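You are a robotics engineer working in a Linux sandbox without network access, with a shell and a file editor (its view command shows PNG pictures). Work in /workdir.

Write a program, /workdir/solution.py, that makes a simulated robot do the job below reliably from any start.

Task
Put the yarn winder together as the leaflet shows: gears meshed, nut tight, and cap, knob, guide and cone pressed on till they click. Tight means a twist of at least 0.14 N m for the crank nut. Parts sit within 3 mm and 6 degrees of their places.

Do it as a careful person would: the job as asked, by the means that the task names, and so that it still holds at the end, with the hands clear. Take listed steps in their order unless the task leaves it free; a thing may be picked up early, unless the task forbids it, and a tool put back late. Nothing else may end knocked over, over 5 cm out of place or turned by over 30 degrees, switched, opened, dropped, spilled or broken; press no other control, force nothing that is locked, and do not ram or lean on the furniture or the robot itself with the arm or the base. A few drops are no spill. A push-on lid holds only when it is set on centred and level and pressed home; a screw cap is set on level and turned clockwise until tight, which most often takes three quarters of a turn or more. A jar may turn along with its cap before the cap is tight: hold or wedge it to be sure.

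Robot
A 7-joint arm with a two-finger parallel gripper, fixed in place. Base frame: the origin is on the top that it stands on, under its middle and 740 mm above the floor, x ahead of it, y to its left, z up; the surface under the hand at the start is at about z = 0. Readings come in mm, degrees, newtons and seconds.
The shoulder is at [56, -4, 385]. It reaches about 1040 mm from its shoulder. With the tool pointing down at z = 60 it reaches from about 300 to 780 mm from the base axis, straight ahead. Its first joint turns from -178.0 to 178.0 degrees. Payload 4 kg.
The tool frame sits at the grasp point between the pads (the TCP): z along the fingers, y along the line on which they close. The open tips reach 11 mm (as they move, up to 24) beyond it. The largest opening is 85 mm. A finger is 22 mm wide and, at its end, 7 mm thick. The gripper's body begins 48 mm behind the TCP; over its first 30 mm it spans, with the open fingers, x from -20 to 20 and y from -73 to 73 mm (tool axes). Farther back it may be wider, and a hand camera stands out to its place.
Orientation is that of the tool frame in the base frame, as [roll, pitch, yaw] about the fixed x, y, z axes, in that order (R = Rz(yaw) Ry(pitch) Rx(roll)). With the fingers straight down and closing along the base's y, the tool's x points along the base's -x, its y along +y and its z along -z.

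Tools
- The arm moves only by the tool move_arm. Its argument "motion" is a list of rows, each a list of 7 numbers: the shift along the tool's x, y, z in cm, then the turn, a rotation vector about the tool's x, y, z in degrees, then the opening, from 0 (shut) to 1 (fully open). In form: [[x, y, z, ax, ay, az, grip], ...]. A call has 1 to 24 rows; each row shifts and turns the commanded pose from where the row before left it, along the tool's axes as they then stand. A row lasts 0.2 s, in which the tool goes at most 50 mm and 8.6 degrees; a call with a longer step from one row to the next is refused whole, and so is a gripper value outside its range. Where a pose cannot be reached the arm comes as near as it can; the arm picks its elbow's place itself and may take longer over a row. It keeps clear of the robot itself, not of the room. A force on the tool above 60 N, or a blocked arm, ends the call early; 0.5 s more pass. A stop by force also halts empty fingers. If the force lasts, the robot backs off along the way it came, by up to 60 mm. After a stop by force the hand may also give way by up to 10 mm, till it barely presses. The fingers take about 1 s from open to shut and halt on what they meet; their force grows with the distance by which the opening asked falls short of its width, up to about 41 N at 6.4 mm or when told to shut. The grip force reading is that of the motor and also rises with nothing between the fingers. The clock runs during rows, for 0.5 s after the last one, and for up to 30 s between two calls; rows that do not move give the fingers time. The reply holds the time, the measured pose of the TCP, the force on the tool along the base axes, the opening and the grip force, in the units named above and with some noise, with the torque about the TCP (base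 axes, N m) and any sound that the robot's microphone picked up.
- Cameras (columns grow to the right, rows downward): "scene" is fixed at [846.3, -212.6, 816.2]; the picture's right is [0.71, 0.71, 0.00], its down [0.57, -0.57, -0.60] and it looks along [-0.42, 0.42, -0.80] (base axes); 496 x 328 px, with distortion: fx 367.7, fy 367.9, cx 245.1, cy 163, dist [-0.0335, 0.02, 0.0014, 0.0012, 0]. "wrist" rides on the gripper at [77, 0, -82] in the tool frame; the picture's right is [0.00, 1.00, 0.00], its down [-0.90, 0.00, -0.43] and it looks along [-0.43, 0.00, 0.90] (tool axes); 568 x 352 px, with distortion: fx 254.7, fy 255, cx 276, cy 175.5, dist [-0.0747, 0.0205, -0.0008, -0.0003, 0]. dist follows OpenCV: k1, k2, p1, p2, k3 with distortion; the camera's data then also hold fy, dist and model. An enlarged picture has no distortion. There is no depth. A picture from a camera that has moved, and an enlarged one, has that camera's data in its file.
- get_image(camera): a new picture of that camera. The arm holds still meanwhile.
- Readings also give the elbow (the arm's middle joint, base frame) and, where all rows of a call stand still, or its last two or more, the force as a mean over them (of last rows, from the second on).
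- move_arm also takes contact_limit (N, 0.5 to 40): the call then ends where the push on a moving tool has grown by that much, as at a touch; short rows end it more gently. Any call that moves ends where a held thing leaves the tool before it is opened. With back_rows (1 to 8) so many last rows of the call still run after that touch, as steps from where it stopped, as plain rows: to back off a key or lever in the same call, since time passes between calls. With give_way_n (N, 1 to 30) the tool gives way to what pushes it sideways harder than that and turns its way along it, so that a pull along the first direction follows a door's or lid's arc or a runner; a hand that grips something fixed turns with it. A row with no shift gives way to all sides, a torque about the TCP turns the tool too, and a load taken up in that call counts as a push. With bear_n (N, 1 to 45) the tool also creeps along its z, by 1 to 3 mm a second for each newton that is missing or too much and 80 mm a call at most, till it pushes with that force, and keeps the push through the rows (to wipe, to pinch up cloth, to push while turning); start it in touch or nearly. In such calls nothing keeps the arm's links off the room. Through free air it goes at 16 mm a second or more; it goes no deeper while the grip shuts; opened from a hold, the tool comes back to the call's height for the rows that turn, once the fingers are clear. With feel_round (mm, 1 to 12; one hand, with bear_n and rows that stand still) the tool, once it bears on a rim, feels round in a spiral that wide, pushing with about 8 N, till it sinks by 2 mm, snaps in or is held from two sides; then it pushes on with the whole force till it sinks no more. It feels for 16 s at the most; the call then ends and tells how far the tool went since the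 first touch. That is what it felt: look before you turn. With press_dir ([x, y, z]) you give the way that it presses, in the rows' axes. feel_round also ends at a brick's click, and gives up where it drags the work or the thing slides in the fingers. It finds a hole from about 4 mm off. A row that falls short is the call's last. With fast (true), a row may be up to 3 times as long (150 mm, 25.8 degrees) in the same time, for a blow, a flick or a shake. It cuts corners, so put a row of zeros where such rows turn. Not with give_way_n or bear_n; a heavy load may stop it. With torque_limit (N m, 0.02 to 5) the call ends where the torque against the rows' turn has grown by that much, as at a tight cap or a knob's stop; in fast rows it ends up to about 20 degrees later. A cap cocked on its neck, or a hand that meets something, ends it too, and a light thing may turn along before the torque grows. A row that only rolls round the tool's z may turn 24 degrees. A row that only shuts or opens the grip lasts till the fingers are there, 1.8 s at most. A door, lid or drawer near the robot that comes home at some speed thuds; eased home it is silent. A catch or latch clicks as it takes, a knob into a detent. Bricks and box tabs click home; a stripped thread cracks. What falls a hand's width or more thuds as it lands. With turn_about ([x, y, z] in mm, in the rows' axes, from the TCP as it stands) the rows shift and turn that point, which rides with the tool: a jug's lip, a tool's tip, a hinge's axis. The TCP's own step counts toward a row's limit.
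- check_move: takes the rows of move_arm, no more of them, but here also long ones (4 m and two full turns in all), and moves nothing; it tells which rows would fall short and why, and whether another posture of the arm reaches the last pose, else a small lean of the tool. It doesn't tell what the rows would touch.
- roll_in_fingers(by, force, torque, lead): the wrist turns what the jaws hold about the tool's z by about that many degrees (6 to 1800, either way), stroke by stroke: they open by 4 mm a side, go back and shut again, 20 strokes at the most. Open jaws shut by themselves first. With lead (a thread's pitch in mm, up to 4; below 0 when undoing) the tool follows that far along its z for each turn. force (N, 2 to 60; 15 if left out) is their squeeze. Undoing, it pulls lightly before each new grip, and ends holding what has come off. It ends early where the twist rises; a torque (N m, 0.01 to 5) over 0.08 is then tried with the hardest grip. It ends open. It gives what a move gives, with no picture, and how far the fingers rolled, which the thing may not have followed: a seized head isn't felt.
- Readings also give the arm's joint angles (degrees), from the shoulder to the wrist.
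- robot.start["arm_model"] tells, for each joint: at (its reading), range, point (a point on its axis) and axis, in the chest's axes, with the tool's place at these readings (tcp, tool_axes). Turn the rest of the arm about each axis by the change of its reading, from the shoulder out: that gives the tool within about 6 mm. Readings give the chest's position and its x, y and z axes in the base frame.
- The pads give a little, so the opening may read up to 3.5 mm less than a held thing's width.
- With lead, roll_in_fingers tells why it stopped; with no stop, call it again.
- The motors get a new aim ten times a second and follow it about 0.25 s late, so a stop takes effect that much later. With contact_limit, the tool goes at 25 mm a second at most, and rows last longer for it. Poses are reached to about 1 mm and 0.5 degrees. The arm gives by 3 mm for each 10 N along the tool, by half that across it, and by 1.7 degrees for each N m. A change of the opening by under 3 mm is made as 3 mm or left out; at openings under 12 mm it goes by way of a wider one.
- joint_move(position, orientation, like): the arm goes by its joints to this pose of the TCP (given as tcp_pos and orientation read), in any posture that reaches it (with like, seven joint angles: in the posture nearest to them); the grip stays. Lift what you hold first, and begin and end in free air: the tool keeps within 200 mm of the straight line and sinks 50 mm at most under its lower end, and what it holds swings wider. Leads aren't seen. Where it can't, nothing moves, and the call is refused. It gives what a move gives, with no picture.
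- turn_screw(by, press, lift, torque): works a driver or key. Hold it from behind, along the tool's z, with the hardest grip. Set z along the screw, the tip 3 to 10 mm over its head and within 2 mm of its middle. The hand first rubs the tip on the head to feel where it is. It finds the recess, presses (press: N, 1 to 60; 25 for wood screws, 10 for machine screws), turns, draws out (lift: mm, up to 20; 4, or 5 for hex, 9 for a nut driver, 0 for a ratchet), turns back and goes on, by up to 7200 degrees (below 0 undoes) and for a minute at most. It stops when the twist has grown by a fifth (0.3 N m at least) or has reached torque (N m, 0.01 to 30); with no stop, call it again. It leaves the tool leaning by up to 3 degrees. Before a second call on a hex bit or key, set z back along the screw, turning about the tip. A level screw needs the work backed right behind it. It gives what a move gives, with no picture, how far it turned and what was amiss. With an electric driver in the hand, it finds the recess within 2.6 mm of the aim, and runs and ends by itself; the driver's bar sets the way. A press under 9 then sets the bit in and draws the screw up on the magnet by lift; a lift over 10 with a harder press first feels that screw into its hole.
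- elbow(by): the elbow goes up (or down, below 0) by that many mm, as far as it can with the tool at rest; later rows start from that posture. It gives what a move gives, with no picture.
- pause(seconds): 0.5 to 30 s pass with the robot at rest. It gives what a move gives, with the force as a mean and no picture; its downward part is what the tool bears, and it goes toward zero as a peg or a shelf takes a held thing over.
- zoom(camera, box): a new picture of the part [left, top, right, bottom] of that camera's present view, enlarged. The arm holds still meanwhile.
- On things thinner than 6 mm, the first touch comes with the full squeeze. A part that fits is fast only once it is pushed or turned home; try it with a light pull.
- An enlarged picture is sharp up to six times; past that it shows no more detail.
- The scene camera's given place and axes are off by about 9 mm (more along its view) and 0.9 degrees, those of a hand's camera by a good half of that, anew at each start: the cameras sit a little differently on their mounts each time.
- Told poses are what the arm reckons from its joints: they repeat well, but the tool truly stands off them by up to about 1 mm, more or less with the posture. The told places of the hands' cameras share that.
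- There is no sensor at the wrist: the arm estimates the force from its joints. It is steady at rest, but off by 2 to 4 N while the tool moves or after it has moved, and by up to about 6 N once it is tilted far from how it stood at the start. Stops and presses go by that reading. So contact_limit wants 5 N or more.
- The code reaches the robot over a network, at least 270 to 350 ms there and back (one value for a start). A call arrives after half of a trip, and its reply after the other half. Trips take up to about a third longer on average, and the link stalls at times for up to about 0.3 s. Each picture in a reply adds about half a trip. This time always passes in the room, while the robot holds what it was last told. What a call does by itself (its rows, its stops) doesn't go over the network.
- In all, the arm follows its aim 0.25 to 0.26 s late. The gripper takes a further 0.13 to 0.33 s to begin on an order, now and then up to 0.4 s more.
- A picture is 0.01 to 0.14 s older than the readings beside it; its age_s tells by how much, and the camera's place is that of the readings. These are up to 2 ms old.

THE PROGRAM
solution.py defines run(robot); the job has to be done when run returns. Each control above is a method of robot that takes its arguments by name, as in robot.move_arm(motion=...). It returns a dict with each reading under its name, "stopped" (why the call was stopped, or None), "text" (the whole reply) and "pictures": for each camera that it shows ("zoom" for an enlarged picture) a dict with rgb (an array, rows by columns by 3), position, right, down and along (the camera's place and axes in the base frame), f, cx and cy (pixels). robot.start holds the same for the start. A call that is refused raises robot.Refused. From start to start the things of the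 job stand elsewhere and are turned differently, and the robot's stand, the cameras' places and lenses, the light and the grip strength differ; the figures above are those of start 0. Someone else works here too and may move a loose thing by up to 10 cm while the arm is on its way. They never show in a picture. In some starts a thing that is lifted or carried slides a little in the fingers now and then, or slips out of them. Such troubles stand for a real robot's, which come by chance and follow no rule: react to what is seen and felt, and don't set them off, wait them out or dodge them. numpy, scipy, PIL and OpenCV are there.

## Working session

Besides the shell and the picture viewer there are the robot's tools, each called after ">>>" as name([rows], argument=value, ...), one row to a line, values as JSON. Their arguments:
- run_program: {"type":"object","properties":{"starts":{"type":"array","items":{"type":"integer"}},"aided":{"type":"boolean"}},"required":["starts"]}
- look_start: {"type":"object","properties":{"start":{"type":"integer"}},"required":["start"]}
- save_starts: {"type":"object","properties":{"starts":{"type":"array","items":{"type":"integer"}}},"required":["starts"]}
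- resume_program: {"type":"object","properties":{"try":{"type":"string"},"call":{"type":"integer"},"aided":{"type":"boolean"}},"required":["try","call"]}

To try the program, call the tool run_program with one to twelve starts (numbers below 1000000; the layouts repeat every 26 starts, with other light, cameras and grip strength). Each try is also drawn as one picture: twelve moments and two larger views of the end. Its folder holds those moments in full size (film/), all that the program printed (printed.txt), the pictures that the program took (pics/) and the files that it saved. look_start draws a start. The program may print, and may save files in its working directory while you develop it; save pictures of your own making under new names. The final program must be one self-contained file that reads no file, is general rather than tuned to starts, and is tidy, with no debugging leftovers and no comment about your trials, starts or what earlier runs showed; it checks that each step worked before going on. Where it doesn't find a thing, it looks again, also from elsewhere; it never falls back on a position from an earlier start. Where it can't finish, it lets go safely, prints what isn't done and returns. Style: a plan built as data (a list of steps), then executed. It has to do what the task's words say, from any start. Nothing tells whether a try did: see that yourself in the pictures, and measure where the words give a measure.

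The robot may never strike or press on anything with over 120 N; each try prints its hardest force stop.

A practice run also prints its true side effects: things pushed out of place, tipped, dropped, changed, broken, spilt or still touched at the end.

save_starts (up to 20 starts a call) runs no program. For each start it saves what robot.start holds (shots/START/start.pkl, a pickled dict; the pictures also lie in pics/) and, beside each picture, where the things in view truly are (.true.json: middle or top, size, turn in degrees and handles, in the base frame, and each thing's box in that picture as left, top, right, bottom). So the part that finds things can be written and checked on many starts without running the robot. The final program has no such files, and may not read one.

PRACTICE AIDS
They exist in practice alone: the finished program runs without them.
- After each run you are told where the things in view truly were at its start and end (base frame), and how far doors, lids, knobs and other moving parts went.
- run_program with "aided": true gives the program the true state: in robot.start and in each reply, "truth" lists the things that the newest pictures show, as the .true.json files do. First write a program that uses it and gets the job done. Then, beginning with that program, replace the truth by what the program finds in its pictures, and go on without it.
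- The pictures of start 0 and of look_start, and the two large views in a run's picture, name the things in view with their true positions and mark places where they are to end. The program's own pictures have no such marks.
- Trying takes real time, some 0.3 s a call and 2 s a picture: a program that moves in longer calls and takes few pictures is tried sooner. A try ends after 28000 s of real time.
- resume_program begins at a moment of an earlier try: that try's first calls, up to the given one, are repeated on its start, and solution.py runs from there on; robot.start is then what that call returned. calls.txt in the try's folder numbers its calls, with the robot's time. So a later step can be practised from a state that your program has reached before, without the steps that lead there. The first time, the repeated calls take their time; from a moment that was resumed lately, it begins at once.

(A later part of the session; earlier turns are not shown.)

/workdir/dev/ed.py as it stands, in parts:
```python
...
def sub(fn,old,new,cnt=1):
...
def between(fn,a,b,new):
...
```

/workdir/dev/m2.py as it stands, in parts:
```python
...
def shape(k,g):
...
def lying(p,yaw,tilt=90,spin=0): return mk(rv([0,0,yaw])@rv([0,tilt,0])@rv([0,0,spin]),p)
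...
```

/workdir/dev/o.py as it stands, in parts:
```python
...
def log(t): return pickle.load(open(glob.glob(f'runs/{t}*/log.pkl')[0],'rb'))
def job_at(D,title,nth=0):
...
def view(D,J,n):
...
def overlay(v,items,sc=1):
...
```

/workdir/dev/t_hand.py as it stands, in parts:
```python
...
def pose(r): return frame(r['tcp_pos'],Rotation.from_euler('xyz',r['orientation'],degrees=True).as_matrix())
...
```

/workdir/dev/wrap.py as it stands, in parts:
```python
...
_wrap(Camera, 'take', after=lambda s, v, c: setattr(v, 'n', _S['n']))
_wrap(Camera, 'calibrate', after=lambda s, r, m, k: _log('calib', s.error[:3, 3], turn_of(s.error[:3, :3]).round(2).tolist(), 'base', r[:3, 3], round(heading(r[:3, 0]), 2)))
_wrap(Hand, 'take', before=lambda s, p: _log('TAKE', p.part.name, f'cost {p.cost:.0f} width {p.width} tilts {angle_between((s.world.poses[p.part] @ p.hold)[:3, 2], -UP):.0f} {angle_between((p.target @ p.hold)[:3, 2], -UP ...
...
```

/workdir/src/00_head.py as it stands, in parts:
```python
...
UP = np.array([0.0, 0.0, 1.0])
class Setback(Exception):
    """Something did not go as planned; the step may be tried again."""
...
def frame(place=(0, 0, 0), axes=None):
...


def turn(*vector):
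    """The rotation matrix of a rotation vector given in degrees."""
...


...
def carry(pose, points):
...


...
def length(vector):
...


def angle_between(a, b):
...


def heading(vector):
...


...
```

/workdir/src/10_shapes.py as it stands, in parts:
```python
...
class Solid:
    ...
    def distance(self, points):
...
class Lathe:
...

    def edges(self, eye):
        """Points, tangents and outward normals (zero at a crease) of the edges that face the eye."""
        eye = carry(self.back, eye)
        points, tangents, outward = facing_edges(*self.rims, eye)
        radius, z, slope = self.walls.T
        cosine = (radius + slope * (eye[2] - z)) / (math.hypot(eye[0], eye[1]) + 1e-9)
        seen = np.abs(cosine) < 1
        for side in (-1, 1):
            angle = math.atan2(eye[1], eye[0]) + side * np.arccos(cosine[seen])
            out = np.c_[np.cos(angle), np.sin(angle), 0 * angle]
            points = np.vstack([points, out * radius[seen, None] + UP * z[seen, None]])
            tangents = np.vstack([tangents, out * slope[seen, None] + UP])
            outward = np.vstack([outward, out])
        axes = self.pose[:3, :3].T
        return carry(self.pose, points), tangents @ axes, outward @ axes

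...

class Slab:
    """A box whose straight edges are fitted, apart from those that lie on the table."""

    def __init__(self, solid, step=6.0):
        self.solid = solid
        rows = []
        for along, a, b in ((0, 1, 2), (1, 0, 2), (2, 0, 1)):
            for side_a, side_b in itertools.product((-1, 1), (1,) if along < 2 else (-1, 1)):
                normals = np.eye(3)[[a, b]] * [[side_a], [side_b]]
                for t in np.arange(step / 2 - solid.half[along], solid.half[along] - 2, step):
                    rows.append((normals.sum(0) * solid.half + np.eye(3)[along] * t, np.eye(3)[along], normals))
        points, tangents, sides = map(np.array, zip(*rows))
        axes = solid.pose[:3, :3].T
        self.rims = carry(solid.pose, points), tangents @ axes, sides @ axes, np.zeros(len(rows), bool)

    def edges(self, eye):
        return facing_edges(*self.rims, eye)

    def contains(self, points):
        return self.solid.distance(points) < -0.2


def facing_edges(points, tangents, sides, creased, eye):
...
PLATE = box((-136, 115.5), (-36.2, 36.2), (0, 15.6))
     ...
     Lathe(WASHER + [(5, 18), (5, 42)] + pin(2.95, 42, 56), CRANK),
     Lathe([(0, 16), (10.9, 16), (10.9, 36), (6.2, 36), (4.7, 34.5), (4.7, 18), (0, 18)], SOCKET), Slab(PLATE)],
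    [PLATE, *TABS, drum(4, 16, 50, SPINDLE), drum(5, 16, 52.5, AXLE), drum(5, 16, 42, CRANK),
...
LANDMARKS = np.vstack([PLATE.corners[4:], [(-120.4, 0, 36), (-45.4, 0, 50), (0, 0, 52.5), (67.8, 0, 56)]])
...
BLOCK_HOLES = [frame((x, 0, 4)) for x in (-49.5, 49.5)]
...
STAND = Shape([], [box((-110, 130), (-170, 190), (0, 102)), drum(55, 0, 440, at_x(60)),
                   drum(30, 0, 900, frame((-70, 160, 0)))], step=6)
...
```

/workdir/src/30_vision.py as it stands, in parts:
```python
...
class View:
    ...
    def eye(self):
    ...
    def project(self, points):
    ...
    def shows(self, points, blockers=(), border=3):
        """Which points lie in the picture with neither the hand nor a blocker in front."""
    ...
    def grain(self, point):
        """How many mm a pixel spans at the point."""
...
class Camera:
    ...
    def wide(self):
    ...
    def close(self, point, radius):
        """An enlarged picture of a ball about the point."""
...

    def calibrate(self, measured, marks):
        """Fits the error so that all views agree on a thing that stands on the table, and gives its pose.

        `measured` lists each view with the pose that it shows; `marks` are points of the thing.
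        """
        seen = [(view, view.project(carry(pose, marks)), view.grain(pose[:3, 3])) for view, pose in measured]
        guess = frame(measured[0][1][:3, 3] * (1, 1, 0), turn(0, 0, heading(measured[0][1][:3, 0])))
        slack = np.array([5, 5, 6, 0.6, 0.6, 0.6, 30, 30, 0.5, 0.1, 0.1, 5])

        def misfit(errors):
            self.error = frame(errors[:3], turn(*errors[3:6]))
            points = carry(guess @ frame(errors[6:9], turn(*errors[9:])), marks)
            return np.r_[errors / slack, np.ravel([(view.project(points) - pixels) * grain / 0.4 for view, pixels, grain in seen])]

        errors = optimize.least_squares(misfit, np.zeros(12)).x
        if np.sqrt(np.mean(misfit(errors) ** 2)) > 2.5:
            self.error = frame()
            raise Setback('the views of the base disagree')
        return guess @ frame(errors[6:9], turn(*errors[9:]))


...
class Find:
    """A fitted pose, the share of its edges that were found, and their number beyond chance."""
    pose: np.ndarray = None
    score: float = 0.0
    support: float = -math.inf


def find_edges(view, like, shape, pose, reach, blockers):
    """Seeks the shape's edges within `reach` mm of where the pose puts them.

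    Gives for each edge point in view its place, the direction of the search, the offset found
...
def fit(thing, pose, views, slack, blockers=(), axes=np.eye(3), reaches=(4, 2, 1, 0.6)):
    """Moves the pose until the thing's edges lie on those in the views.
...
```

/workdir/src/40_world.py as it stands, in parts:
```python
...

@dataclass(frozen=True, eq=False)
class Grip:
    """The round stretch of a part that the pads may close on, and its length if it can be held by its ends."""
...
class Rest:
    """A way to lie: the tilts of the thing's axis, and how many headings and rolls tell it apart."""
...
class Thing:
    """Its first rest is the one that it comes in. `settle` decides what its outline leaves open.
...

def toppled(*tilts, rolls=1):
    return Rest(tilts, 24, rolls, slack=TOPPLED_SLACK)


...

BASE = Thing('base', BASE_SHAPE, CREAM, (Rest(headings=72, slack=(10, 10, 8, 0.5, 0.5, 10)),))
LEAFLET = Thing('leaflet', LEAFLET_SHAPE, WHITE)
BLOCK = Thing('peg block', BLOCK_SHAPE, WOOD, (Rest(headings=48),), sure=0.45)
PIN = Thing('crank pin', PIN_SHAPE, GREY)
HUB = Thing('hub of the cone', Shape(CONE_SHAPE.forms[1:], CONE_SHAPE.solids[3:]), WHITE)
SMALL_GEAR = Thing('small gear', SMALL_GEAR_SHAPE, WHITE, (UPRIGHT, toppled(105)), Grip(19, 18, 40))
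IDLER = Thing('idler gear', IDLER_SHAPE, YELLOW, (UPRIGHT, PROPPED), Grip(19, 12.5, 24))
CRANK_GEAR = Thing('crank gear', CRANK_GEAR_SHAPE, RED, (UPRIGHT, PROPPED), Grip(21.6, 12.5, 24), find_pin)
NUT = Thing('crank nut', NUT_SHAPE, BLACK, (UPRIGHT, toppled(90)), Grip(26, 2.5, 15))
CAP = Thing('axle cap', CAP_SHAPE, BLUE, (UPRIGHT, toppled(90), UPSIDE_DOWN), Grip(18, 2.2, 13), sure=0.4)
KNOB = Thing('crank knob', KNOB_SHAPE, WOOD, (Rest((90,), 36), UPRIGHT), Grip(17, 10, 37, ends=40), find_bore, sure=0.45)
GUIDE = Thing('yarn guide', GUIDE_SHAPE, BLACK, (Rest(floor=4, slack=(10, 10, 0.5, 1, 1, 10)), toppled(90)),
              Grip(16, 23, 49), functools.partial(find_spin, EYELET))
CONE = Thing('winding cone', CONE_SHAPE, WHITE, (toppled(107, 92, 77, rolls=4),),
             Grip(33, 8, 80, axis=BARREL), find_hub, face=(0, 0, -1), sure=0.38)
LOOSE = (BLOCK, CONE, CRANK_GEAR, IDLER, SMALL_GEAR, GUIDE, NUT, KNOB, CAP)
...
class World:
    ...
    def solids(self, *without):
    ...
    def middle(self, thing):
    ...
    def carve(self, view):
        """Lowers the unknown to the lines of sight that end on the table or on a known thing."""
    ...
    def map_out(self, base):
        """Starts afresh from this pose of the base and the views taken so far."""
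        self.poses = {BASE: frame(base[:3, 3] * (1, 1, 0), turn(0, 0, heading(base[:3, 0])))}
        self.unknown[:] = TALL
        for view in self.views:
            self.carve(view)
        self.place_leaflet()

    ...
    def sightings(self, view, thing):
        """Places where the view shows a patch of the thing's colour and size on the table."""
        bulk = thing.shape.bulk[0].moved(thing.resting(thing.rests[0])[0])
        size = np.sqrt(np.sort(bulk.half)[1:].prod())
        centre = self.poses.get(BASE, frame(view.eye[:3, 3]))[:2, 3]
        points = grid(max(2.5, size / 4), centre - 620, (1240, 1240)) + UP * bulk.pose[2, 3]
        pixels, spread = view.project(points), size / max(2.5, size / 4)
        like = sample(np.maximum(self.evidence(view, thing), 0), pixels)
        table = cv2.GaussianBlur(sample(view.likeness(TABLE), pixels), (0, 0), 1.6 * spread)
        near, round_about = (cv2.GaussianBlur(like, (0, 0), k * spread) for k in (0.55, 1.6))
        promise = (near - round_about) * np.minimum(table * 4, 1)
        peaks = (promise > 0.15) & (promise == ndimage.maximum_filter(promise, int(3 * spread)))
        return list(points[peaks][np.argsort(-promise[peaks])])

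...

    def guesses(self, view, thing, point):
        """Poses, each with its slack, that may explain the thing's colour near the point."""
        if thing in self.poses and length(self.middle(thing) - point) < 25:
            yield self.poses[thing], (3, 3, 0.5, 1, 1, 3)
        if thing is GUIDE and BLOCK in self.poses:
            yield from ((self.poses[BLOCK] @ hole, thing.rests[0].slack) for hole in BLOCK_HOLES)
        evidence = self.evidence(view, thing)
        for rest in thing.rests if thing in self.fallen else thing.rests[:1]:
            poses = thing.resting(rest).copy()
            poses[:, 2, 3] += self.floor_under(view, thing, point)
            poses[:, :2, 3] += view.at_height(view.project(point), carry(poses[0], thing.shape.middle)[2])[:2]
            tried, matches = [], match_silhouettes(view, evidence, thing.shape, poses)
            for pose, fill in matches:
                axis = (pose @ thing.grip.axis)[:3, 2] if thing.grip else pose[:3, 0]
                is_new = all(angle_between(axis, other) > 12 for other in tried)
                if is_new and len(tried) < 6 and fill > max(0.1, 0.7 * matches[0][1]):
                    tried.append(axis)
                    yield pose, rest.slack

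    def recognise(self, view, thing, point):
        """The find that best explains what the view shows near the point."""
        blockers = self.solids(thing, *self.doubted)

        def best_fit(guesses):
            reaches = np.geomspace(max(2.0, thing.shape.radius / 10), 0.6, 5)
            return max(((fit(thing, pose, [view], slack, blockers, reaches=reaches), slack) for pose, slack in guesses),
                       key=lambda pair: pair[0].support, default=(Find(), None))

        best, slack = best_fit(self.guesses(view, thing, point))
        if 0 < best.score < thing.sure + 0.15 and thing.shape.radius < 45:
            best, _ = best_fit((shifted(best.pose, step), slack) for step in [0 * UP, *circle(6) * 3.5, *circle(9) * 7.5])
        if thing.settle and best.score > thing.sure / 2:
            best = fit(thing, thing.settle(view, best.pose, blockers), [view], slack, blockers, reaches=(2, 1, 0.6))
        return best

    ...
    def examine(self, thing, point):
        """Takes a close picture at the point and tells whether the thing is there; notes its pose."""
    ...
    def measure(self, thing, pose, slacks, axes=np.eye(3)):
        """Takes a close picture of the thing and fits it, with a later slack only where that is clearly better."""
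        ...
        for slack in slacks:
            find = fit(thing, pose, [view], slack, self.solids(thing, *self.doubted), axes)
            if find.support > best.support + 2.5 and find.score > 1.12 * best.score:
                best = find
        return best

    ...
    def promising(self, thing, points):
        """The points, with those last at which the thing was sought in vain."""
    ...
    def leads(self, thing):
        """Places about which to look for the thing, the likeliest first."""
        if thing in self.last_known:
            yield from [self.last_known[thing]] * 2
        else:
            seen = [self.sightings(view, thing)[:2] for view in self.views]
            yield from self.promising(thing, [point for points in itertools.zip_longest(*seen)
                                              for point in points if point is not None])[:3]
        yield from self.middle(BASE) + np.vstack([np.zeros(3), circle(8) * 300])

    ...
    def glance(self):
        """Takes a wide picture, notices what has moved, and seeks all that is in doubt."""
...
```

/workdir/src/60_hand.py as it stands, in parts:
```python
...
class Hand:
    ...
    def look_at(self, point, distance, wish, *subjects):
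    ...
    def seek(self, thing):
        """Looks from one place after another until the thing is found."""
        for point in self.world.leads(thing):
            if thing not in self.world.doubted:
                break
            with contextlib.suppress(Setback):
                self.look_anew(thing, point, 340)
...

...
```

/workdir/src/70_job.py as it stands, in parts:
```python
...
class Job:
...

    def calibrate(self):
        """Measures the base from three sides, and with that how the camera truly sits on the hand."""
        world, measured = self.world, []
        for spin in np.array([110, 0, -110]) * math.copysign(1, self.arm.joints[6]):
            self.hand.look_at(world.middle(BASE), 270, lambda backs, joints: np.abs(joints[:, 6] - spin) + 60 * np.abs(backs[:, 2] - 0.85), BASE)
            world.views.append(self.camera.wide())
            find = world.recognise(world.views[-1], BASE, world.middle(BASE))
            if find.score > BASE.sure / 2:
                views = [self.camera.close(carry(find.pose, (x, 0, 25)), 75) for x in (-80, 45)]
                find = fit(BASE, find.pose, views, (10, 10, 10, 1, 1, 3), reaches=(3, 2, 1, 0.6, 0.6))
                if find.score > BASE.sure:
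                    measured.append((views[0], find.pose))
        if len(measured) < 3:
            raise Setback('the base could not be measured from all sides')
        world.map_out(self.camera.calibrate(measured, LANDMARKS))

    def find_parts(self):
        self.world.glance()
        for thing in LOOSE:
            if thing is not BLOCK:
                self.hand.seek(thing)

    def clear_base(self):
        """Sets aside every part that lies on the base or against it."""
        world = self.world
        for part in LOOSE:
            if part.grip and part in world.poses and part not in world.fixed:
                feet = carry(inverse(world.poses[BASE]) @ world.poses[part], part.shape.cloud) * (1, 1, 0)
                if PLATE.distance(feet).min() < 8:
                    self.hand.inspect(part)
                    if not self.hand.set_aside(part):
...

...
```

```bash
cd /workdir && cat > /tmp/e.py <<'EOF'
exec(open('dev/ed.py').read())
# ---- 1 calibration
between('V','    def calibrate(self, measured, marks):','@dataclass\nclass Find','''    def calibrate(self, measured, marks):
        """Fits the error so that all views agree on a thing that stands on the table.

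        `measured` lists each view with the pose that it shows; `marks` are points of the thing.
        Gives the pose that they agree on, and the misfit that is left.
        """
        seen = [(view, view.project(carry(pose, marks)), view.grain(pose[:3, 3])) for view, pose in measured]
        guess = frame(measured[0][1][:3, 3] * (1, 1, 0), turn(0, 0, heading(measured[0][1][:3, 0])))
        slack = np.array([5, 5, 6, 0.6, 0.6, 0.6, 30, 30, 0.5, 0.1, 0.1, 5])

        def misfit(errors):
            self.error = frame(errors[:3], turn(*errors[3:6]))
            points = carry(guess @ frame(errors[6:9], turn(*errors[9:])), marks)
            return np.r_[errors / slack, np.ravel([(view.project(points) - pixels) * grain / 0.4 for view, pixels, grain in seen])]

        errors = optimize.least_squares(misfit, np.zeros(12)).x
        return guess @ frame(errors[6:9], turn(*errors[9:])), np.sqrt(np.mean(misfit(errors) ** 2))


''')
sub('V','''    support: float = -math.inf
''','''    support: float = -math.inf

    def beats(self, other):
        """Whether this is so much the better fit that chance does not explain it."""
        return self.support > other.support + 4 and self.score > 1.3 * other.score
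''')
between('J','    def calibrate(self):','    def clear_base(self):','''    def calibrate(self):
        """Measures the base from three sides, and with that how the camera truly sits on the hand."""
        world, camera, sides = self.world, self.camera, []
        for spin in np.array([110, 0, -110]) * math.copysign(1, self.arm.joints[6]):
            self.hand.look_at(world.middle(BASE), 270, lambda backs, joints: np.abs(joints[:, 6] - spin) + 60 * np.abs(backs[:, 2] - 0.85), BASE)
            world.views.append(camera.wide())
            find = world.recognise(world.views[-1], BASE, world.middle(BASE))
            if find.score > BASE.sure / 2:
                views = [camera.close(carry(find.pose, (x, 0, 25)), 60) for x in (-95, -10, 75)]
                find = fit(BASE, find.pose, views, (10, 10, 10, 1, 1, 3), reaches=(3, 2, 1, 0.6, 0.6))
                if find.score > BASE.sure:
                    sides.append((views, find.pose))
        if len(sides) < 3:
            raise Setback('the base could not be measured from all sides')
        for _ in range(4):
            base, misfit = camera.calibrate([(views[1], pose) for views, pose in sides], LANDMARKS)
            sides = [(views, fit(BASE, base, views, (1.5, 1.5, 1.5, 0.2, 0.2, 0.3), reaches=(2, 1, 0.6, 0.6)).pose)
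                     for views, _ in sides]
        if misfit > 1.5:
            camera.error = frame()
            raise Setback('the views of the base disagree')
        world.map_out(base)

    def find_parts(self):
        self.world.glance()
        for thing in LOOSE:
            if thing.grip:
                self.hand.seek(thing)

''')
sub('D',"'base', r[:3, 3], round(heading(r[:3, 0]), 2))","'base', r[0][:3, 3], round(heading(r[0][:3, 0]), 2), round(r[1], 2))")
EOF
python3 /tmp/e.py; sed -n 1,60p runs/021_start4/printed.txt | cut -c1-220; grep -n -i "block\|guide" runs/021_start4/printed.txt | cut -c1-200 | head -60
```

```text
[   0.0 #0] ===== survey the table cpu 0
[   2.4 #1]     move_ 8  [235.1 392.7 400. ] tilt 0 F [1.  0.8 1.6] g 0.0  
[   6.0 #2]     joint 0  [298.  283.6 499.8] tilt 0 F [0.  1.4 0. ] g 0.0 [ 46   8  -5  81   1  91 159] 
[  10.0 #4]     joint 0  [430.2   0.  499.8] tilt 0 F [0.8 1.1 0.9] g 0.0 [  0   8   0  81   0  91 160] 
[  13.0 #6]     joint 0  [ 394.7 -157.4  499.7] tilt 0 F [ 1.8  1.4 -0.4] g 0.0 [-21   8   5  81  -1  91 161] 
[  15.1 #7]     joint 0  [ 297.5 -284.   500.1] tilt 0 F [-0.2  1.2  0.1] g 0.0 [-49   8   1  81   0  91 160] 
[  15.1 #8] recognise base [ 699.6 -164.     7.8] s=0.00 sup=-98 at [ 763.1 -194.1   27.9] tilt 0.0 
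[  15.1 #8] recognise base [632.2 291.5   7.8] s=0.39 sup=91 at [564.9 293.6  30. ] tilt 0.1 
[  15.1 #8] recognise base [505.3 292.1   7.8] s=0.47 sup=130 at [566.9 292.   32.5] tilt 0.1 
[  15.1 #8] recognise base [488.4 494.5   7.8] s=0.29 sup=35 at [580.4 536.5  28.9] tilt 0.1 
[  15.1 #8] recognise base [ 723.2 -182.3    7.8] s=0.00 sup=-112 at [ 802.8 -264.1   28. ] tilt 0.0 
[  15.1 #8] ===== calibrate the camera cpu 4
[  21.8 #9]     move_ 3  [ 294.3 -279.8  499.7] tilt 0 F [0.2 0.6 0.3] g 0.0  
[  24.8 #10]     joint 0  [467.3 -70.9 447.9] tilt 8 F [0.7 1.3 0.9] g 0.0 [ -6  10   0  88   5  76 139] 
[  27.9 #11]     joint 0  [446.2 240.  402.4] tilt 15 F [ 1.1  0.8 -0.3] g 0.0 [ 37  12  -1  95  11  61 118] 
[  31.2 #12]     move_ 12  [527.1 289.2 202. ] tilt 15 F [ 1.3 -0.4  0.5] g 0.0  
[  31.2 #13] recognise base [566.8 292.   28. ] s=0.48 sup=135 at [562.6 293.8  33.5] tilt 0.5 
[  41.4 #16]     joint 0  [520.7 265.3 198.6] tilt 15 F [ 0.3  0.1 -0.3] g 0.0 [ 30  35   1 103  -2  27   2] 
[  42.9 #17]     move_ 3  [520.7 265.3 198.5] tilt 15 F [ 0.3  0.1 -0.3] g 0.0  
[  42.9 #18] recognise base [566.8 292.   28. ] s=0.44 sup=121 at [564.7 296.   28.9] tilt 0.3 
[  53.0 #21]     joint 0  [544.7 258.8 202.3] tilt 15 F [-0.2  0.1 -0.7] g 0.0 [  24   37    2   96  -18   35 -109] 
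[  54.5 #22]     move_ 3  [544.7 258.7 202.2] tilt 15 F [-0.2  0.1 -0.7] g 0.0  
[  54.5 #23] recognise base [566.8 292.   28. ] s=0.52 sup=157 at [566.9 295.   28.7] tilt 0.4 
calibrate the camera: the views of the base disagree
[  58.5 #26]     joint 0  [544.7 258.7 202.1] tilt 15 F [-0.2  0.1 -0.6] g 0.0 [  24   37    2   96  -18   35 -109] 
[  60.0 #27]     move_ 3  [544.7 258.7 202.2] tilt 15 F [-0.2  0.  -0.6] g 0.0  
[  60.0 #28] recognise base [566.8 292.   28. ] s=0.51 sup=156 at [566.9 295.   28.6] tilt 0.3 
[  69.6 #31]     joint 0  [521.4 265.8 199. ] tilt 15 F [0.9 0.3 0.5] g 0.0 [ 28  35  -2 103   1  28  -1] 
[  71.1 #32]     move_ 3  [521.3 265.9 198.8] tilt 15 F [0.9 0.3 0.6] g 0.0  
[  71.1 #33] recognise base [566.8 292.   28. ] s=0.45 sup=128 at [564.9 296.   28.9] tilt 0.4 
[  80.8 #36]     joint 0  [526.6 289.7 201.9] tilt 15 F [ 0.6  0.2 -0.7] g 0.0 [ 35  38  -2  96  18  35 110] 
[  82.3 #37]     move_ 3  [526.7 289.6 201.9] tilt 15 F [ 0.7  0.2 -0.6] g 0.0  
[  82.3 #38] recognise base [566.8 292.   28. ] s=0.46 sup=131 at [566.5 293.1  28. ] tilt 0.4 
[  82.3 #40] calib [-0.4 -1.5 -0.9] [-0.19, 0.46, -0.84] base [576.1 294.9   0.7] 0.63
[  82.3 #40] ===== find the parts cpu 15
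[  82.3 #42] recognise winding cone [646.6 146.9  34.4] s=0.51 sup=66 at [693.9 116.3  46.2] tilt 83.5 err [-3.1  6.3  7.2] ttilt 85
[  82.3 #43] recognise idler gear [512.9 106.3   5. ] s=0.50 sup=44 at [511.2 106.4  12. ] tilt 0.1 err [ 3.2 -0.6  0. ] ttilt 0
[  82.3 #44] recognise yarn guide [514.1 342.5  38.5] s=0.17 sup=-8 at [506.9 337.8  69.5] tilt 0.3 err [-417.1  -32.2    0.5] ttilt 0
[  82.3 #45] recognise yarn guide [641.9 169.1  38.5] none
[  82.3 #46] recognise crank nut [526.4 346.    7.5] s=0.51 sup=26 at [525.1 347.8   7.5] tilt 0.0 err [ 0.1 -0.2 -0.5] ttilt 0
[  82.3 #47] recognise crank knob [567.2 403.4   8.5] s=0.95 sup=42 at [566.3 399.8   8.5] tilt 90.0 err [ 0.3 -0.2 -0.5] ttilt 90
[  82.3 #48] recognise axle cap [579.8 176.1   7.5] s=0.69 sup=19 at [581.4 175.8   7.4] tilt 0.0 err [ 2.4  0.8 -0.6] ttilt 0
[  82.3 #48] look for crank gear [327.  108.5   5. ] 340
[  99.2 #49]     joint 0  [327.  182.7 240.4] tilt 15 F [0.8 0.8 1. ] g 0.0 [ 44  23  -1 115  14  53  36] 
[ 100.8 #50]     move_ 3  [326.9 182.8 240.2] tilt 15 F [0.7 0.7 0.9] g 0.0  
[ 100.8 #52] recognise crank gear [327.  108.5   5. ] s=0.49 sup=45 at [328.7 107.3  13.2] tilt 0.2 err [ 0.7 -0.7  0.2] ttilt 0
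[ 100.8 #53] recognise small gear [90.1 33.2  5. ] s=0.08 sup=-21 at [102.8  19.8  27. ] tilt 0.0 err [-225.2 -332.2   -0. ] ttilt 0
[ 100.8 #54] recognise small gear [ 90.1 -30.2   5. ] s=0.09 sup=-20 at [ 85.5 -10.8  27. ] tilt 0.0 err [-242.5 -362.8   -0. ] ttilt 0
[ 100.8 #55] recognise yarn guide [ 76.2 187.3  38.5] s=0.30 sup=11 at [ 75.1 189.9  69.5] tilt 0.3 err [-848.9 -180.1    0.5] ttilt 0
[ 100.8 #55] look for small gear [329.  354.9   5. ] 340
[ 108.4 #56]     joint 0  [264.  392.8 240. ] tilt 15 F [0.8 0.4 0.7] g 0.0 [ 71  31  -2 100  19  54  65] 
[ 109.9 #57]     move_ 3  [264.3 392.4 240.1] tilt 15 F [0.9 0.3 0.6] g 0.0  
[ 109.9 #59] recognise small gear [333.9 350.1   5. ] s=0.51 sup=45 at [329.3 351.8  27.1] tilt 0.0 err [ 1.3 -0.2  0.1] ttilt 0
[ 109.9 #59] ===== put on the small gear cpu 20
[ 109.9 #59] inspect crank nut
[ 109.9 #59] look for crank nut [525.1 347.8   7.5] 230.0
[ 114.0 #60]     joint 0  [508.5 357.6 147. ] tilt 15 F [0.1 1.3 0.1] g 0.0 [45 49 -2 83 23 46 88] 
[ 115.5 #61]     move_ 3  [508.3 357.7 147. ] tilt 15 F [0.1 1.2 0.2] g 0.0  
[ 115.5 #62] recognise crank nut [525.1 347.8   7.5] s=0.50 sup=24 at [524.9 348.    7.6] tilt 0.4 err [-0.1 -0.  -0.4] ttilt 0
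[ 115.5 #63] TAKE crank nut cost 39 width 26 tilts 0 0 to [264. 460.   0.] hold [ 0.   0.  30.4]
38:[  82.3 #44] recognise yarn guide [514.1 342.5  38.5] s=0.17 sup=-8 at [506.9 337.8  69.5] tilt 0.3 err [-417.1  -32.2    0.5] ttilt 0
39:[  82.3 #45] recognise yarn guide [641.9 169.1  38.5] none
49:[ 100.8 #55] recognise yarn guide [ 76.2 187.3  38.5] s=0.30 sup=11 at [ 75.1 189.9  69.5] tilt 0.3 err [-848.9 -180.1    0.5] ttilt 0
163:[ 274.8 #149] recognise yarn guide [194.8 415.4  38.5] none
164:[ 274.8 #150] recognise yarn guide [158.3 406.3  38.5] none
203:[ 518.1 #183] recognise yarn guide [593.2 357.7  38.5] none
204:[ 518.1 #184] recognise yarn guide [508.1 309.   38.5] none
258:[ 604.8 #230] recognise yarn guide [356.  366.8  38.5] none
310:[ 697.0 #275] ===== press in the guide cpu 38
311:[ 697.0 #275] inspect yarn guide
312:[ 697.0 #275] look for yarn guide [ 75.1 189.9  69.5] 340
316:[ 708.1 #280] recognise peg block [-37.1 256.8  10. ] s=0.18 sup=-2 at [-136.2  267.2   16.5] tilt 0.0 err [-1010.2   -98.8    -0.5] ttilt 0
317:[ 708.1 #281] recognise peg block [ 182.  -140.3   10. ] s=0.35 sup=6 at [ 240.1 -178.7   16.5] tilt 0.0 err [-633.9 -544.7   -0.5] ttilt 0
318:[ 708.1 #282] recognise yarn guide [103.6  87.   38.5] s=0.12 sup=-17 at [90.8 43.8 69.5] tilt 0.4 err [-833.2 -326.2    0.5] ttilt 0
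319:[ 708.1 #283] recognise yarn guide [100.5 196.5  38.5] s=0.11 sup=-18 at [ 76.8 201.2  69.5] tilt 0.1 err [-847.2 -168.8    0.5] ttilt 0
320:[ 708.1 #283] look for yarn guide [ 75.1 189.9  69.5] 340
323:[ 716.9 #287] recognise peg block [ 140.9 -126.6   10. ] s=0.57 sup=8 at [ 159.2 -158.3   16.5] tilt 0.0 err [-714.8 -524.3   -0.5] ttilt 0
324:[ 716.9 #288] recognise yarn guide [ 91.4 -62.1  38.5] s=0.16 sup=-8 at [ 102.8 -161.8   69.5] tilt 0.3 err [-821.2 -531.8    0.5] ttilt 0
325:[ 716.9 #289] recognise yarn guide [ 73.1 163.   38.5] s=0.07 sup=-25 at [ 66.3 110.6  69.5] tilt 0.1 err [-857.7 -259.4    0.5] ttilt 0
326:[ 716.9 #289] look for yarn guide [565.8 294.8  28. ] 340
329:[ 726.4 #293] recognise yarn guide [809.2 302.9  38.5] s=0.00 sup=-inf at [ 109.7 -159.4   69.5] tilt 0.0 err [-814.3 -529.4    0.5] ttilt 0
330:[ 726.4 #294] recognise yarn guide [772.7 372.9  38.5] s=0.00 sup=-inf at [ 109.7 -159.4   69.5] tilt 0.0 err [-814.3 -529.4    0.5] ttilt 0
331:[ 726.4 #294] look for yarn guide [865.8 294.8  28. ] 340
335:[ 735.9 #299] recognise yarn guide [927.8 369.8  38.5] s=0.44 sup=35 at [919.9 369.8  69.5] tilt 0.4 err [-4.1 -0.2  0.5] ttilt 0
336:[ 735.9 #299] look for yarn guide [919.9 369.8  69.5] 230.0
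340:[ 745.5 #303] recognise yarn guide [919.9 369.8  69.5] s=0.30 sup=14 at [926.5 370.8  69.6] tilt 0.3 err [2.5 0.8 0.6] ttilt 0
341:[ 745.5 #304] inspect yarn guide
342:[ 745.5 #304] look for yarn guide [926.5 370.8  69.6] 230.0
347:[ 759.9 #309] recognise yarn guide [926.5 370.8  69.6] s=0.50 sup=44 at [926.3 369.9  69.6] tilt 0.7 err [ 2.3 -0.1  0.6] ttilt 0
348:[ 759.9 #310] inspect yarn guide
349:[ 759.9 #310] look for yarn guide [926.3 369.9  69.6] 230.0
354:[ 774.2 #315] recognise yarn guide [926.3 369.9  69.6] s=0.45 sup=36 at [925.3 371.6  69.5] tilt 0.8 err [1.3 1.6 0.5] ttilt 0
355:[ 774.2 #316] inspect yarn guide
356:[ 774.2 #316] look for yarn guide [925.3 371.6  69.5] 230.0
361:[ 788.5 #321] recognise yarn guide [925.3 371.6  69.5] s=0.52 sup=47 at [926.9 369.9  69.5] tilt 0.6 err [ 2.9 -0.1  0.5] ttilt 0
362:press in the guide: there is no way to take the yarn guide
363:[ 788.5 #322] inspect yarn guide
364:[ 788.5 #322] look for yarn guide [926.9 369.9  69.5] 230.0
369:[ 800.1 #327] recognise yarn guide [926.9 369.9  69.5] s=0.31 sup=15 at [926.1 370.2  69.5] tilt 0.2 err [2.1 0.2 0.5] ttilt 0
370:[ 800.1 #328] inspect yarn guide
371:[ 800.1 #328] look for yarn guide [926.1 370.2  69.5] 230.0
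375:[ 810.5 #332] recognise yarn guide [926.1 370.2  69.5] s=0.49 sup=43 at [926.8 370.1  69.4] tilt 0.7 err [2.8 0.1 0.4] ttilt 0
376:[ 810.5 #333] inspect yarn guide
377:[ 810.5 #333] look for yarn guide [926.8 370.1  69.4] 230.0
382:[ 824.9 #338] recognise yarn guide [926.8 370.1  69.4] s=0.43 sup=33 at [925.2 371.9  69.4] tilt 0.8 err [1.2 1.9 0.4] ttilt 0
383:[ 824.9 #339] inspect yarn guide
384:[ 824.9 #339] look for yarn guide [925.2 371.9  69.4] 230.0
389:[ 839.1 #344] recognise yarn guide [925.2 371.9  69.4] s=0.48 sup=40 at [926.3 369.8  69.4] tilt 1.2 err [ 2.3 -0.2  0.4] ttilt 0
390:press in the guide: there is no way to take the yarn guide
391:[ 839.1 #345] inspect yarn guide
392:[ 839.1 #345] look for yarn guide [926.3 369.8  69.4] 230.0
397:[ 850.8 #350] recognise yarn guide [926.3 369.8  69.4] s=0.31 sup=14 at [925.4 369.3  69.3] tilt 1.2 err [ 1.4 -0.7  0.3] ttilt 0
398:[ 850.8 #351] inspect yarn guide
399:[ 850.8 #351] look for yarn guide [925.4 369.3  69.3] 230.0
403:[ 861.3 #355] recognise yarn guide [925.4 369.3  69.3] s=0.49 sup=43 at [926.7 369.9  69.2] tilt 1.1 err [ 2.7 -0.1  0.2] ttilt 0
404:[ 861.3 #356] inspect yarn guide
405:[ 861.3 #356] look for yarn guide [926.7 369.9  69.2] 230.0
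410:[ 876.0 #361] recognise yarn guide [926.7 369.9  69.2] s=0.44 sup=35 at [926.8 376.6  69.5] tilt 0.6 err [2.8 6.6 0.5] ttilt 0
411:[ 876.0 #362] inspect yarn guide
412:[ 876.0 #362] look for yarn guide [926.8 376.6  69.5] 230.0
```

```bash
cd /workdir && grep -n -i "block\|guide" runs/020_start3/printed.txt | cut -c1-200 | head -50; grep -n -i "block\|guide" runs/020_start2/printed.txt | cut -c1-200 | head -30;  grep -n -i "block\|guide" runs/021_start5/printed.txt | cut -c1-200 | head -30
```

```text
26:[  50.5 #27] recognise peg block [751.5 352.7  10. ] s=0.97 sup=21 at [755.4 352.9  16.5] tilt 0.0 err [-3.6 -5.1 -0.5] ttilt 0
32:[  50.5 #33] recognise yarn guide [513.  382.   38.5] s=0.00 sup=-inf at [706.3 359.1  69.5] tilt 0.0 err [-101.7    6.1    0.5] ttilt 0
33:[  50.5 #34] recognise yarn guide [339.7 245.1  38.5] s=0.00 sup=-inf at [706.3 359.1  69.5] tilt 0.0 err [-101.7    6.1    0.5] ttilt 0
36:[  50.5 #36] look for yarn guide [610.3 254.2  38.5] 340
39:[  67.5 #40] recognise yarn guide [706.3 359.1  69.5] s=0.37 sup=22 at [808.  352.5  69.5] tilt 0.6 err [ 0.  -0.5  0.5] ttilt 0
274:[ 612.0 #237] ===== press in the guide cpu 33
275:[ 612.0 #237] inspect yarn guide
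276:[ 612.0 #237] look for yarn guide [808.  352.5  69.5] 230.0
282:[ 626.7 #243] recognise yarn guide [808.  352.5  69.5] s=0.55 sup=50 at [811.2 351.6  69.4] tilt 0.3 err [ 3.2 -1.4  0.4] ttilt 0
283:[ 626.7 #244] TAKE yarn guide cost 28 width 16 tilts 36 36 to [354.2 295.4  16.7] hold [-11.9   0.   53.1]
286:[ 634.9 #247] measure yarn guide s=0.43 sup=31 at [810.8 351.8  69.4] tilt 1.5 err [ 2.8 -1.2  0.4] ttilt 0 moved [-0.36, 0.12, -0.05] [ 0.8 -0.9 -0. ]
295:[ 652.5 #256] measure yarn guide s=0.10 sup=-12 at [354.2 295.3 116.8] tilt 1.2 err [ 3.2 -1.7 -0.2] ttilt 1 moved [0.08, 0.06, 0.02] [ 0.  -1.2  0. ]
296:press in the guide: the yarn guide lies askew in the fingers
297:press in the guide: there is no room for the yarn guide
298:press in the guide: there is no room for the yarn guide
299:press in the guide: there is no room for the yarn guide
300:press in the guide: there is no room for the yarn guide
301:press in the guide: there is no room for the yarn guide
302:Not done: press in the guide, press on the cone
304:stand clear: there is no room for the yarn guide
305:stand clear: there is no room for the yarn guide
306:stand clear: there is no room for the yarn guide
307:stand clear: there is no room for the yarn guide
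308:stand clear: there is no room for the yarn guide
309:stand clear: there is no room for the yarn guide
27:[  48.8 #28] recognise peg block [803.1 229.7  10. ] s=0.78 sup=14 at [806.4 235.7  16.4] tilt 0.1 err [-0.6 -0.3 -0.6] ttilt 0
32:[  48.8 #33] recognise yarn guide [564.6 400.5  38.5] s=0.00 sup=-inf at [850.9 257.5  69.4] tilt 0.1 err [-0.1 -1.5  0.4] ttilt 0
33:[  48.8 #34] recognise yarn guide [622.4 318.4  38.5] s=0.00 sup=-inf at [850.9 257.5  69.4] tilt 0.1 err [-0.1 -1.5  0.4] ttilt 0
41:[  66.0 #42] recognise yarn guide [604.2 224.1  38.5] s=0.05 sup=-17 at [757.8 211.4  69.5] tilt 0.1 err [-93.2 -47.6   0.5] ttilt 0
42:[  66.0 #43] recognise yarn guide [461.2 224.1  38.5] s=0.00 sup=-inf at [850.9 257.5  69.4] tilt 0.1 err [-0.1 -1.5  0.4] ttilt 0
43:[  66.0 #43] look for yarn guide [856.6 263.7  38.5] 340
47:[  76.3 #48] recognise yarn guide [850.9 257.5  69.4] s=0.58 sup=54 at [853.7 258.5  69.4] tilt 0.3 err [ 2.7 -0.5  0.4] ttilt 0
251:[ 572.5 #216] ===== press in the guide cpu 34
252:[ 572.5 #216] inspect yarn guide
253:[ 572.5 #216] look for yarn guide [853.7 258.5  69.4] 230.0
256:[ 578.8 #219] recognise yarn guide [853.7 258.5  69.4] s=0.43 sup=32 at [852.9 260.8  69.5] tilt 0.3 err [1.9 1.8 0.5] ttilt 0
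257:[ 578.8 #220] TAKE yarn guide cost 25 width 16 tilts 36 36 to [405.8 295.1  16.7] hold [-11.9   0.   53.1]
260:[ 588.4 #223] measure yarn guide s=0.47 sup=37 at [854.  260.   69.4] tilt 1.4 err [3.  1.  0.4] ttilt 0 moved [1.16, -0.83, -0.03] [-0.7 -1.5 -0. ]
269:[ 604.2 #232] measure yarn guide s=0.28 sup=7 at [405.7 295.  117. ] tilt 0.6 err [2.7 1.  0. ] ttilt 1 moved [-0.28, -0.47, -0.07] [-0.1  0.6 -0.1]
279:[ 618.1 #240] SEEN yarn guide 6.95172629853386
280:press in the guide: the yarn guide is not home
281:[ 618.1 #240] inspect yarn guide
282:[ 618.1 #240] look for yarn guide [407.7 295.6  81.5] 230.0
287:[ 629.3 #245] recognise yarn guide [407.7 295.6  81.5] s=0.41 sup=23 at [400.5 298.2  69.5] tilt 1.0 err [ -4.5   3.2 -12.5] ttilt 0
288:[ 629.3 #246] TAKE yarn guide cost 134 width 16 tilts 44 45 to [172.8 392.   11. ] hold [-17.2   0.   58. ]
292:[ 645.2 #250] measure yarn guide s=0.25 sup=4 at [400.4 298.7  69.5] tilt 1.7 err [ -4.6   3.7 -12.5] ttilt 0 moved [-0.09, 0.47, 0.01] [ 2.1 -0.4 -0.1]
302:[ 667.6 #260] measure yarn guide s=0.28 sup=7 at [230.8 365.   27. ] tilt 88.6 err [-11.2   7.    5. ] ttilt 90 moved [-0.8, -0.41, 0.73] [-0.   1.4 -0. ]
308:[ 675.5 #264] inspect yarn guide
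309:[ 675.5 #264] look for yarn guide [231.9 364.6  13.7] 230.0
312:[ 680.4 #267] recognise yarn guide [231.9 364.6  13.7] s=0.28 sup=9 at [249.9 360.2  12.3] tilt 93.8 err [6.9 2.2 3.3] ttilt 89
313:[ 680.4 #269] recognise yarn guide [230.1 388.4  38.5] s=0.33 sup=19 at [244.1 361.7  10.1] tilt 78.0 err [1.1 3.7 1.1] ttilt 89
314:[ 680.4 #269] TAKE yarn guide cost 113 width 16 tilts 8 18 to [172.8 392.   13.4] hold [-16.4 -16.4  45. ]
317:[ 689.4 #272] measure yarn guide s=0.32 sup=17 at [244.5 363.2  10.2] tilt 78.3 err [1.5 5.2 1.2] ttilt 89 moved [0.39, 1.5, 0.03] [-0.1  0.4  3.3]
324:[ 699.9 #279] measure yarn guide s=0.33 sup=17 at [232.4 364.   29.4] tilt 92.2 err [ 0.4 -0.   1.4] ttilt 102 moved [0.05, -0.02, -0.02] [ 0.  -2.2 -0. ]
330:[ 708.0 #283] inspect yarn guide
27:[  49.9 #27] recognise peg block [698.4 344.5  10. ] s=0.83 sup=27 at [707.3 345.1  16.5] tilt 0.0 err [-1.7 -0.9 -0.5] ttilt 0
33:[  49.9 #33] recognise yarn guide [727.7 217.1  38.5] s=0.38 sup=20 at [760.  349.7  69.4] tilt 0.5 err [1.  1.7 0.4] ttilt 0
276:[ 644.6 #238] ===== press in the guide cpu 34
277:[ 644.6 #238] inspect yarn guide
278:[ 644.6 #238] look for yarn guide [760.  349.7  69.4] 230.0
281:[ 652.3 #241] recognise yarn guide [760.  349.7  69.4] s=0.53 sup=47 at [761.4 349.1  69.4] tilt 0.4 err [2.4 1.1 0.4] ttilt 0
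282:[ 652.3 #242] TAKE yarn guide cost 40 width 16 tilts 36 36 to [355.9 245.3  16.7] hold [-11.9   0.   53.1]
285:[ 663.3 #245] measure yarn guide s=0.35 sup=20 at [760.4 350.   69.4] tilt 1.1 err [1.4 2.  0.4] ttilt 0 moved [-0.98, 0.89, -0.03] [ 0.6 -0.6  0. ]
294:[ 682.3 #254] measure yarn guide s=0.43 sup=22 at [355.  244.7 116.4] tilt 0.2 err [-0.  -0.3 -1.6] ttilt 1 moved [-1.44, 0.68, -0.2] [0.1 0.  0.1]
305:[ 698.3 #263] SEEN yarn guide -1.593753305314177
```

```bash
cd /workdir && cat > /tmp/e.py <<'EOF'
exec(open('dev/ed.py').read())
# ---- slab with bottom edges
between('S','class Slab:','    def edges(self, eye):\n        return facing_edges(*self.rims, eye)','''class Slab:
    """A box, by its straight edges."""

    def __init__(self, solid, lowest_edge=-1.0, step=6.0):
        self.solid = solid
        rows = []
        for along, a, b in ((0, 1, 2), (1, 0, 2), (2, 0, 1)):
            for side_a, side_b in itertools.product((-1, 1), repeat=2):
                normals = np.eye(3)[[a, b]] * [[side_a], [side_b]]
                for t in np.arange(step / 2 - solid.half[along], solid.half[along] - 2, step):
                    point = carry(solid.pose, normals.sum(0) * solid.half + np.eye(3)[along] * t)
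                    if point[2] >= lowest_edge:
                        rows.append((point, np.eye(3)[along], normals))
        points, tangents, sides = map(np.array, zip(*rows))
        axes = solid.pose[:3, :3].T
        self.rims = points, tangents @ axes, sides @ axes, np.zeros(len(rows), bool)

''')
sub('S','Slab(PLATE)]','Slab(PLATE, lowest_edge=1)]')
# ---- rests
between('W','def toppled(*tilts','BASE = Thing(','''def lying(tilt):
    return Rest((tilt,), 36, slack=(10, 10, 0.5, 1, 1, 10))


ANY_WAY = (10, 10, 6, 10, 10, 10)
UPRIGHT, UPSIDE_DOWN, PROPPED = Rest(), Rest((180,)), Rest((15,), 8, floor=2, slack=ANY_WAY)

''')
sub('W','sure=0.45)\nPIN','sure=0.55)\nPIN')
sub('W','toppled(105)','lying(108)')
sub('W','toppled(90)','lying(90)',0)
sub('W','(Rest((90,), 36), UPRIGHT)','(lying(90), UPRIGHT)')
sub('W','(toppled(107, 92, 77, rolls=4),)','(Rest((107, 92, 77), 24, 4, slack=ANY_WAY),)')
sub('W','''        promise = (near - round_about) * np.minimum(table * 4, 1)
''','''        promise = (near - round_about) * np.minimum(table * 4, 1) * (STAND.solids[0].distance(points) > 20)
''')
sub('W','''        if thing.settle and best.score > thing.sure / 2:
''','''        if thing in self.fallen and best.score > 0:
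            leaning = fit(thing, best.pose, [view], ANY_WAY, blockers)
            best, slack = (leaning, ANY_WAY) if leaning.beats(best) else (best, slack)
        if thing.settle and best.score > thing.sure / 2:
''')
sub('W','''            if find.support > best.support + 2.5 and find.score > 1.12 * best.score:
                best = find
''','''            best = find if find.beats(best) else best
''')
sub('W','''        if thing is GUIDE and BLOCK in self.poses:
            yield from ((self.poses[BLOCK] @ hole, thing.rests[0].slack) for hole in BLOCK_HOLES)
        evidence = self.evidence(view, thing)
''','''        if self.holders(thing):
            yield from ((pose, (2, 2, 0.5, 1, 1, 3)) for pose in self.holders(thing)
                        if length(pose[:2, 3] - point[:2]) < 40)
            if thing not in self.fallen:
                return
        evidence = self.evidence(view, thing)
''')
sub('W','''    def guesses(self, view, thing, point):
''','''    def holders(self, thing):
        """The poses in which the thing may stand in a holder."""
        return [self.poses[BLOCK] @ hole for hole in BLOCK_HOLES] if thing is GUIDE and BLOCK in self.poses else []

    def guesses(self, view, thing, point):
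''')
sub('W','''        if thing in self.last_known:
            yield from [self.last_known[thing]] * 2
        else:
''','''        if thing in self.last_known:
            yield from [self.last_known[thing]] * 2
        elif self.holders(thing):
            yield from [self.middle(BLOCK)] * 2
        else:
''')
between('W','        for thing in LOOSE:\n            if thing in self.doubted:','        self.carve(view)\n\x00' if 0 else None,'''        if GUIDE in self.doubted - self.fallen:
            self.doubted.add(BLOCK)
        for thing in LOOSE:
            if thing in self.doubted:
                points = [carry(pose, thing.shape.middle) for pose in self.holders(thing)]
                if thing in self.fallen or not points:
                    points += self.sightings(view, thing)
                points = [point for point in points if view.shows(point[None], border=12)[0]
                          and angle_between(view.eye[:3, 3] - point, UP) < 55]
                any(self.examine(thing, point) for point in self.promising(thing, points)[:2])
        self.carve(view)
''')
sub('N','''        for point in self.world.leads(thing):
            if thing not in self.world.doubted:
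                break
''','''        for looks, point in enumerate(self.world.leads(thing)):
            if thing not in self.world.doubted:
                break
            if looks == 3 and thing.grip:
                self.world.fallen.add(thing)
''')
sub('J','''        for thing in LOOSE:
            if thing.grip:
                self.hand.seek(thing)
''','''        if GUIDE in self.world.doubted:
            with contextlib.suppress(Setback):
                self.hand.seek(BLOCK)
        for thing in LOOSE:
            if thing.grip:
                self.hand.seek(thing)
''')
EOF
python3 /tmp/e.py; cat > dev/b1.py <<'EOF'
import sys; sys.path.insert(0,'dev')
exec(open('dev/o.py').read())
ims=[]
for r in ['020_start2','020_start3','021_start4','021_start5','018_start1','017_start1']:
    try: D=log(r); J=job_at(D,'put on the small')
    except Exception as e: print(r,e); continue
    for n,nm,pose,score,err in D['fits']:
        if nm=='peg block' and pose is not None:
            v=view(D,J,n); J.world.poses.pop(BLOCK,None); f=J.world.recognise(v,BLOCK,carry(pose,BLOCK.shape.middle))
            print(r,n,f'{score:.2f} -> {f.score:.2f} {f.support:.0f}',f.pose[:3,3] if f.pose is not None else '',D['truth']['peg block']['centre']); ims.append(overlay(v,[(BLOCK,f.pose)]))
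mont(ims[:9],3,'out/a.png')
EOF
OMP_NUM_THREADS=1 python3 dev/b1.py
```

```text
020_start2 28 0.78 -> 0.69 27 [810.26 233.07  -0.02] [807.0, 236.0, 17.0]
020_start3 27 0.97 -> 0.64 25 [756.22 352.78  -0.01] [759.0, 358.0, 17.0]
021_start4 280 0.18 -> 0.40 15 [-137.38  311.34   -0.05] [874.0, 366.0, 17.0]
021_start4 281 0.35 -> 0.21 -0 [ 309.81 -284.65    0.06] [874.0, 366.0, 17.0]
021_start4 287 0.57 -> 0.77 25 [ 159.26 -158.31   -0.01] [874.0, 366.0, 17.0]
021_start5 27 0.83 -> 0.66 34 [709.9  346.48  -0.15] [709.0, 346.0, 17.0]
018_start1 29 0.82 -> 0.64 33 [752.48 269.43  -0.08] [752.0, 269.0, 17.0]
017_start1 list index out of range
```

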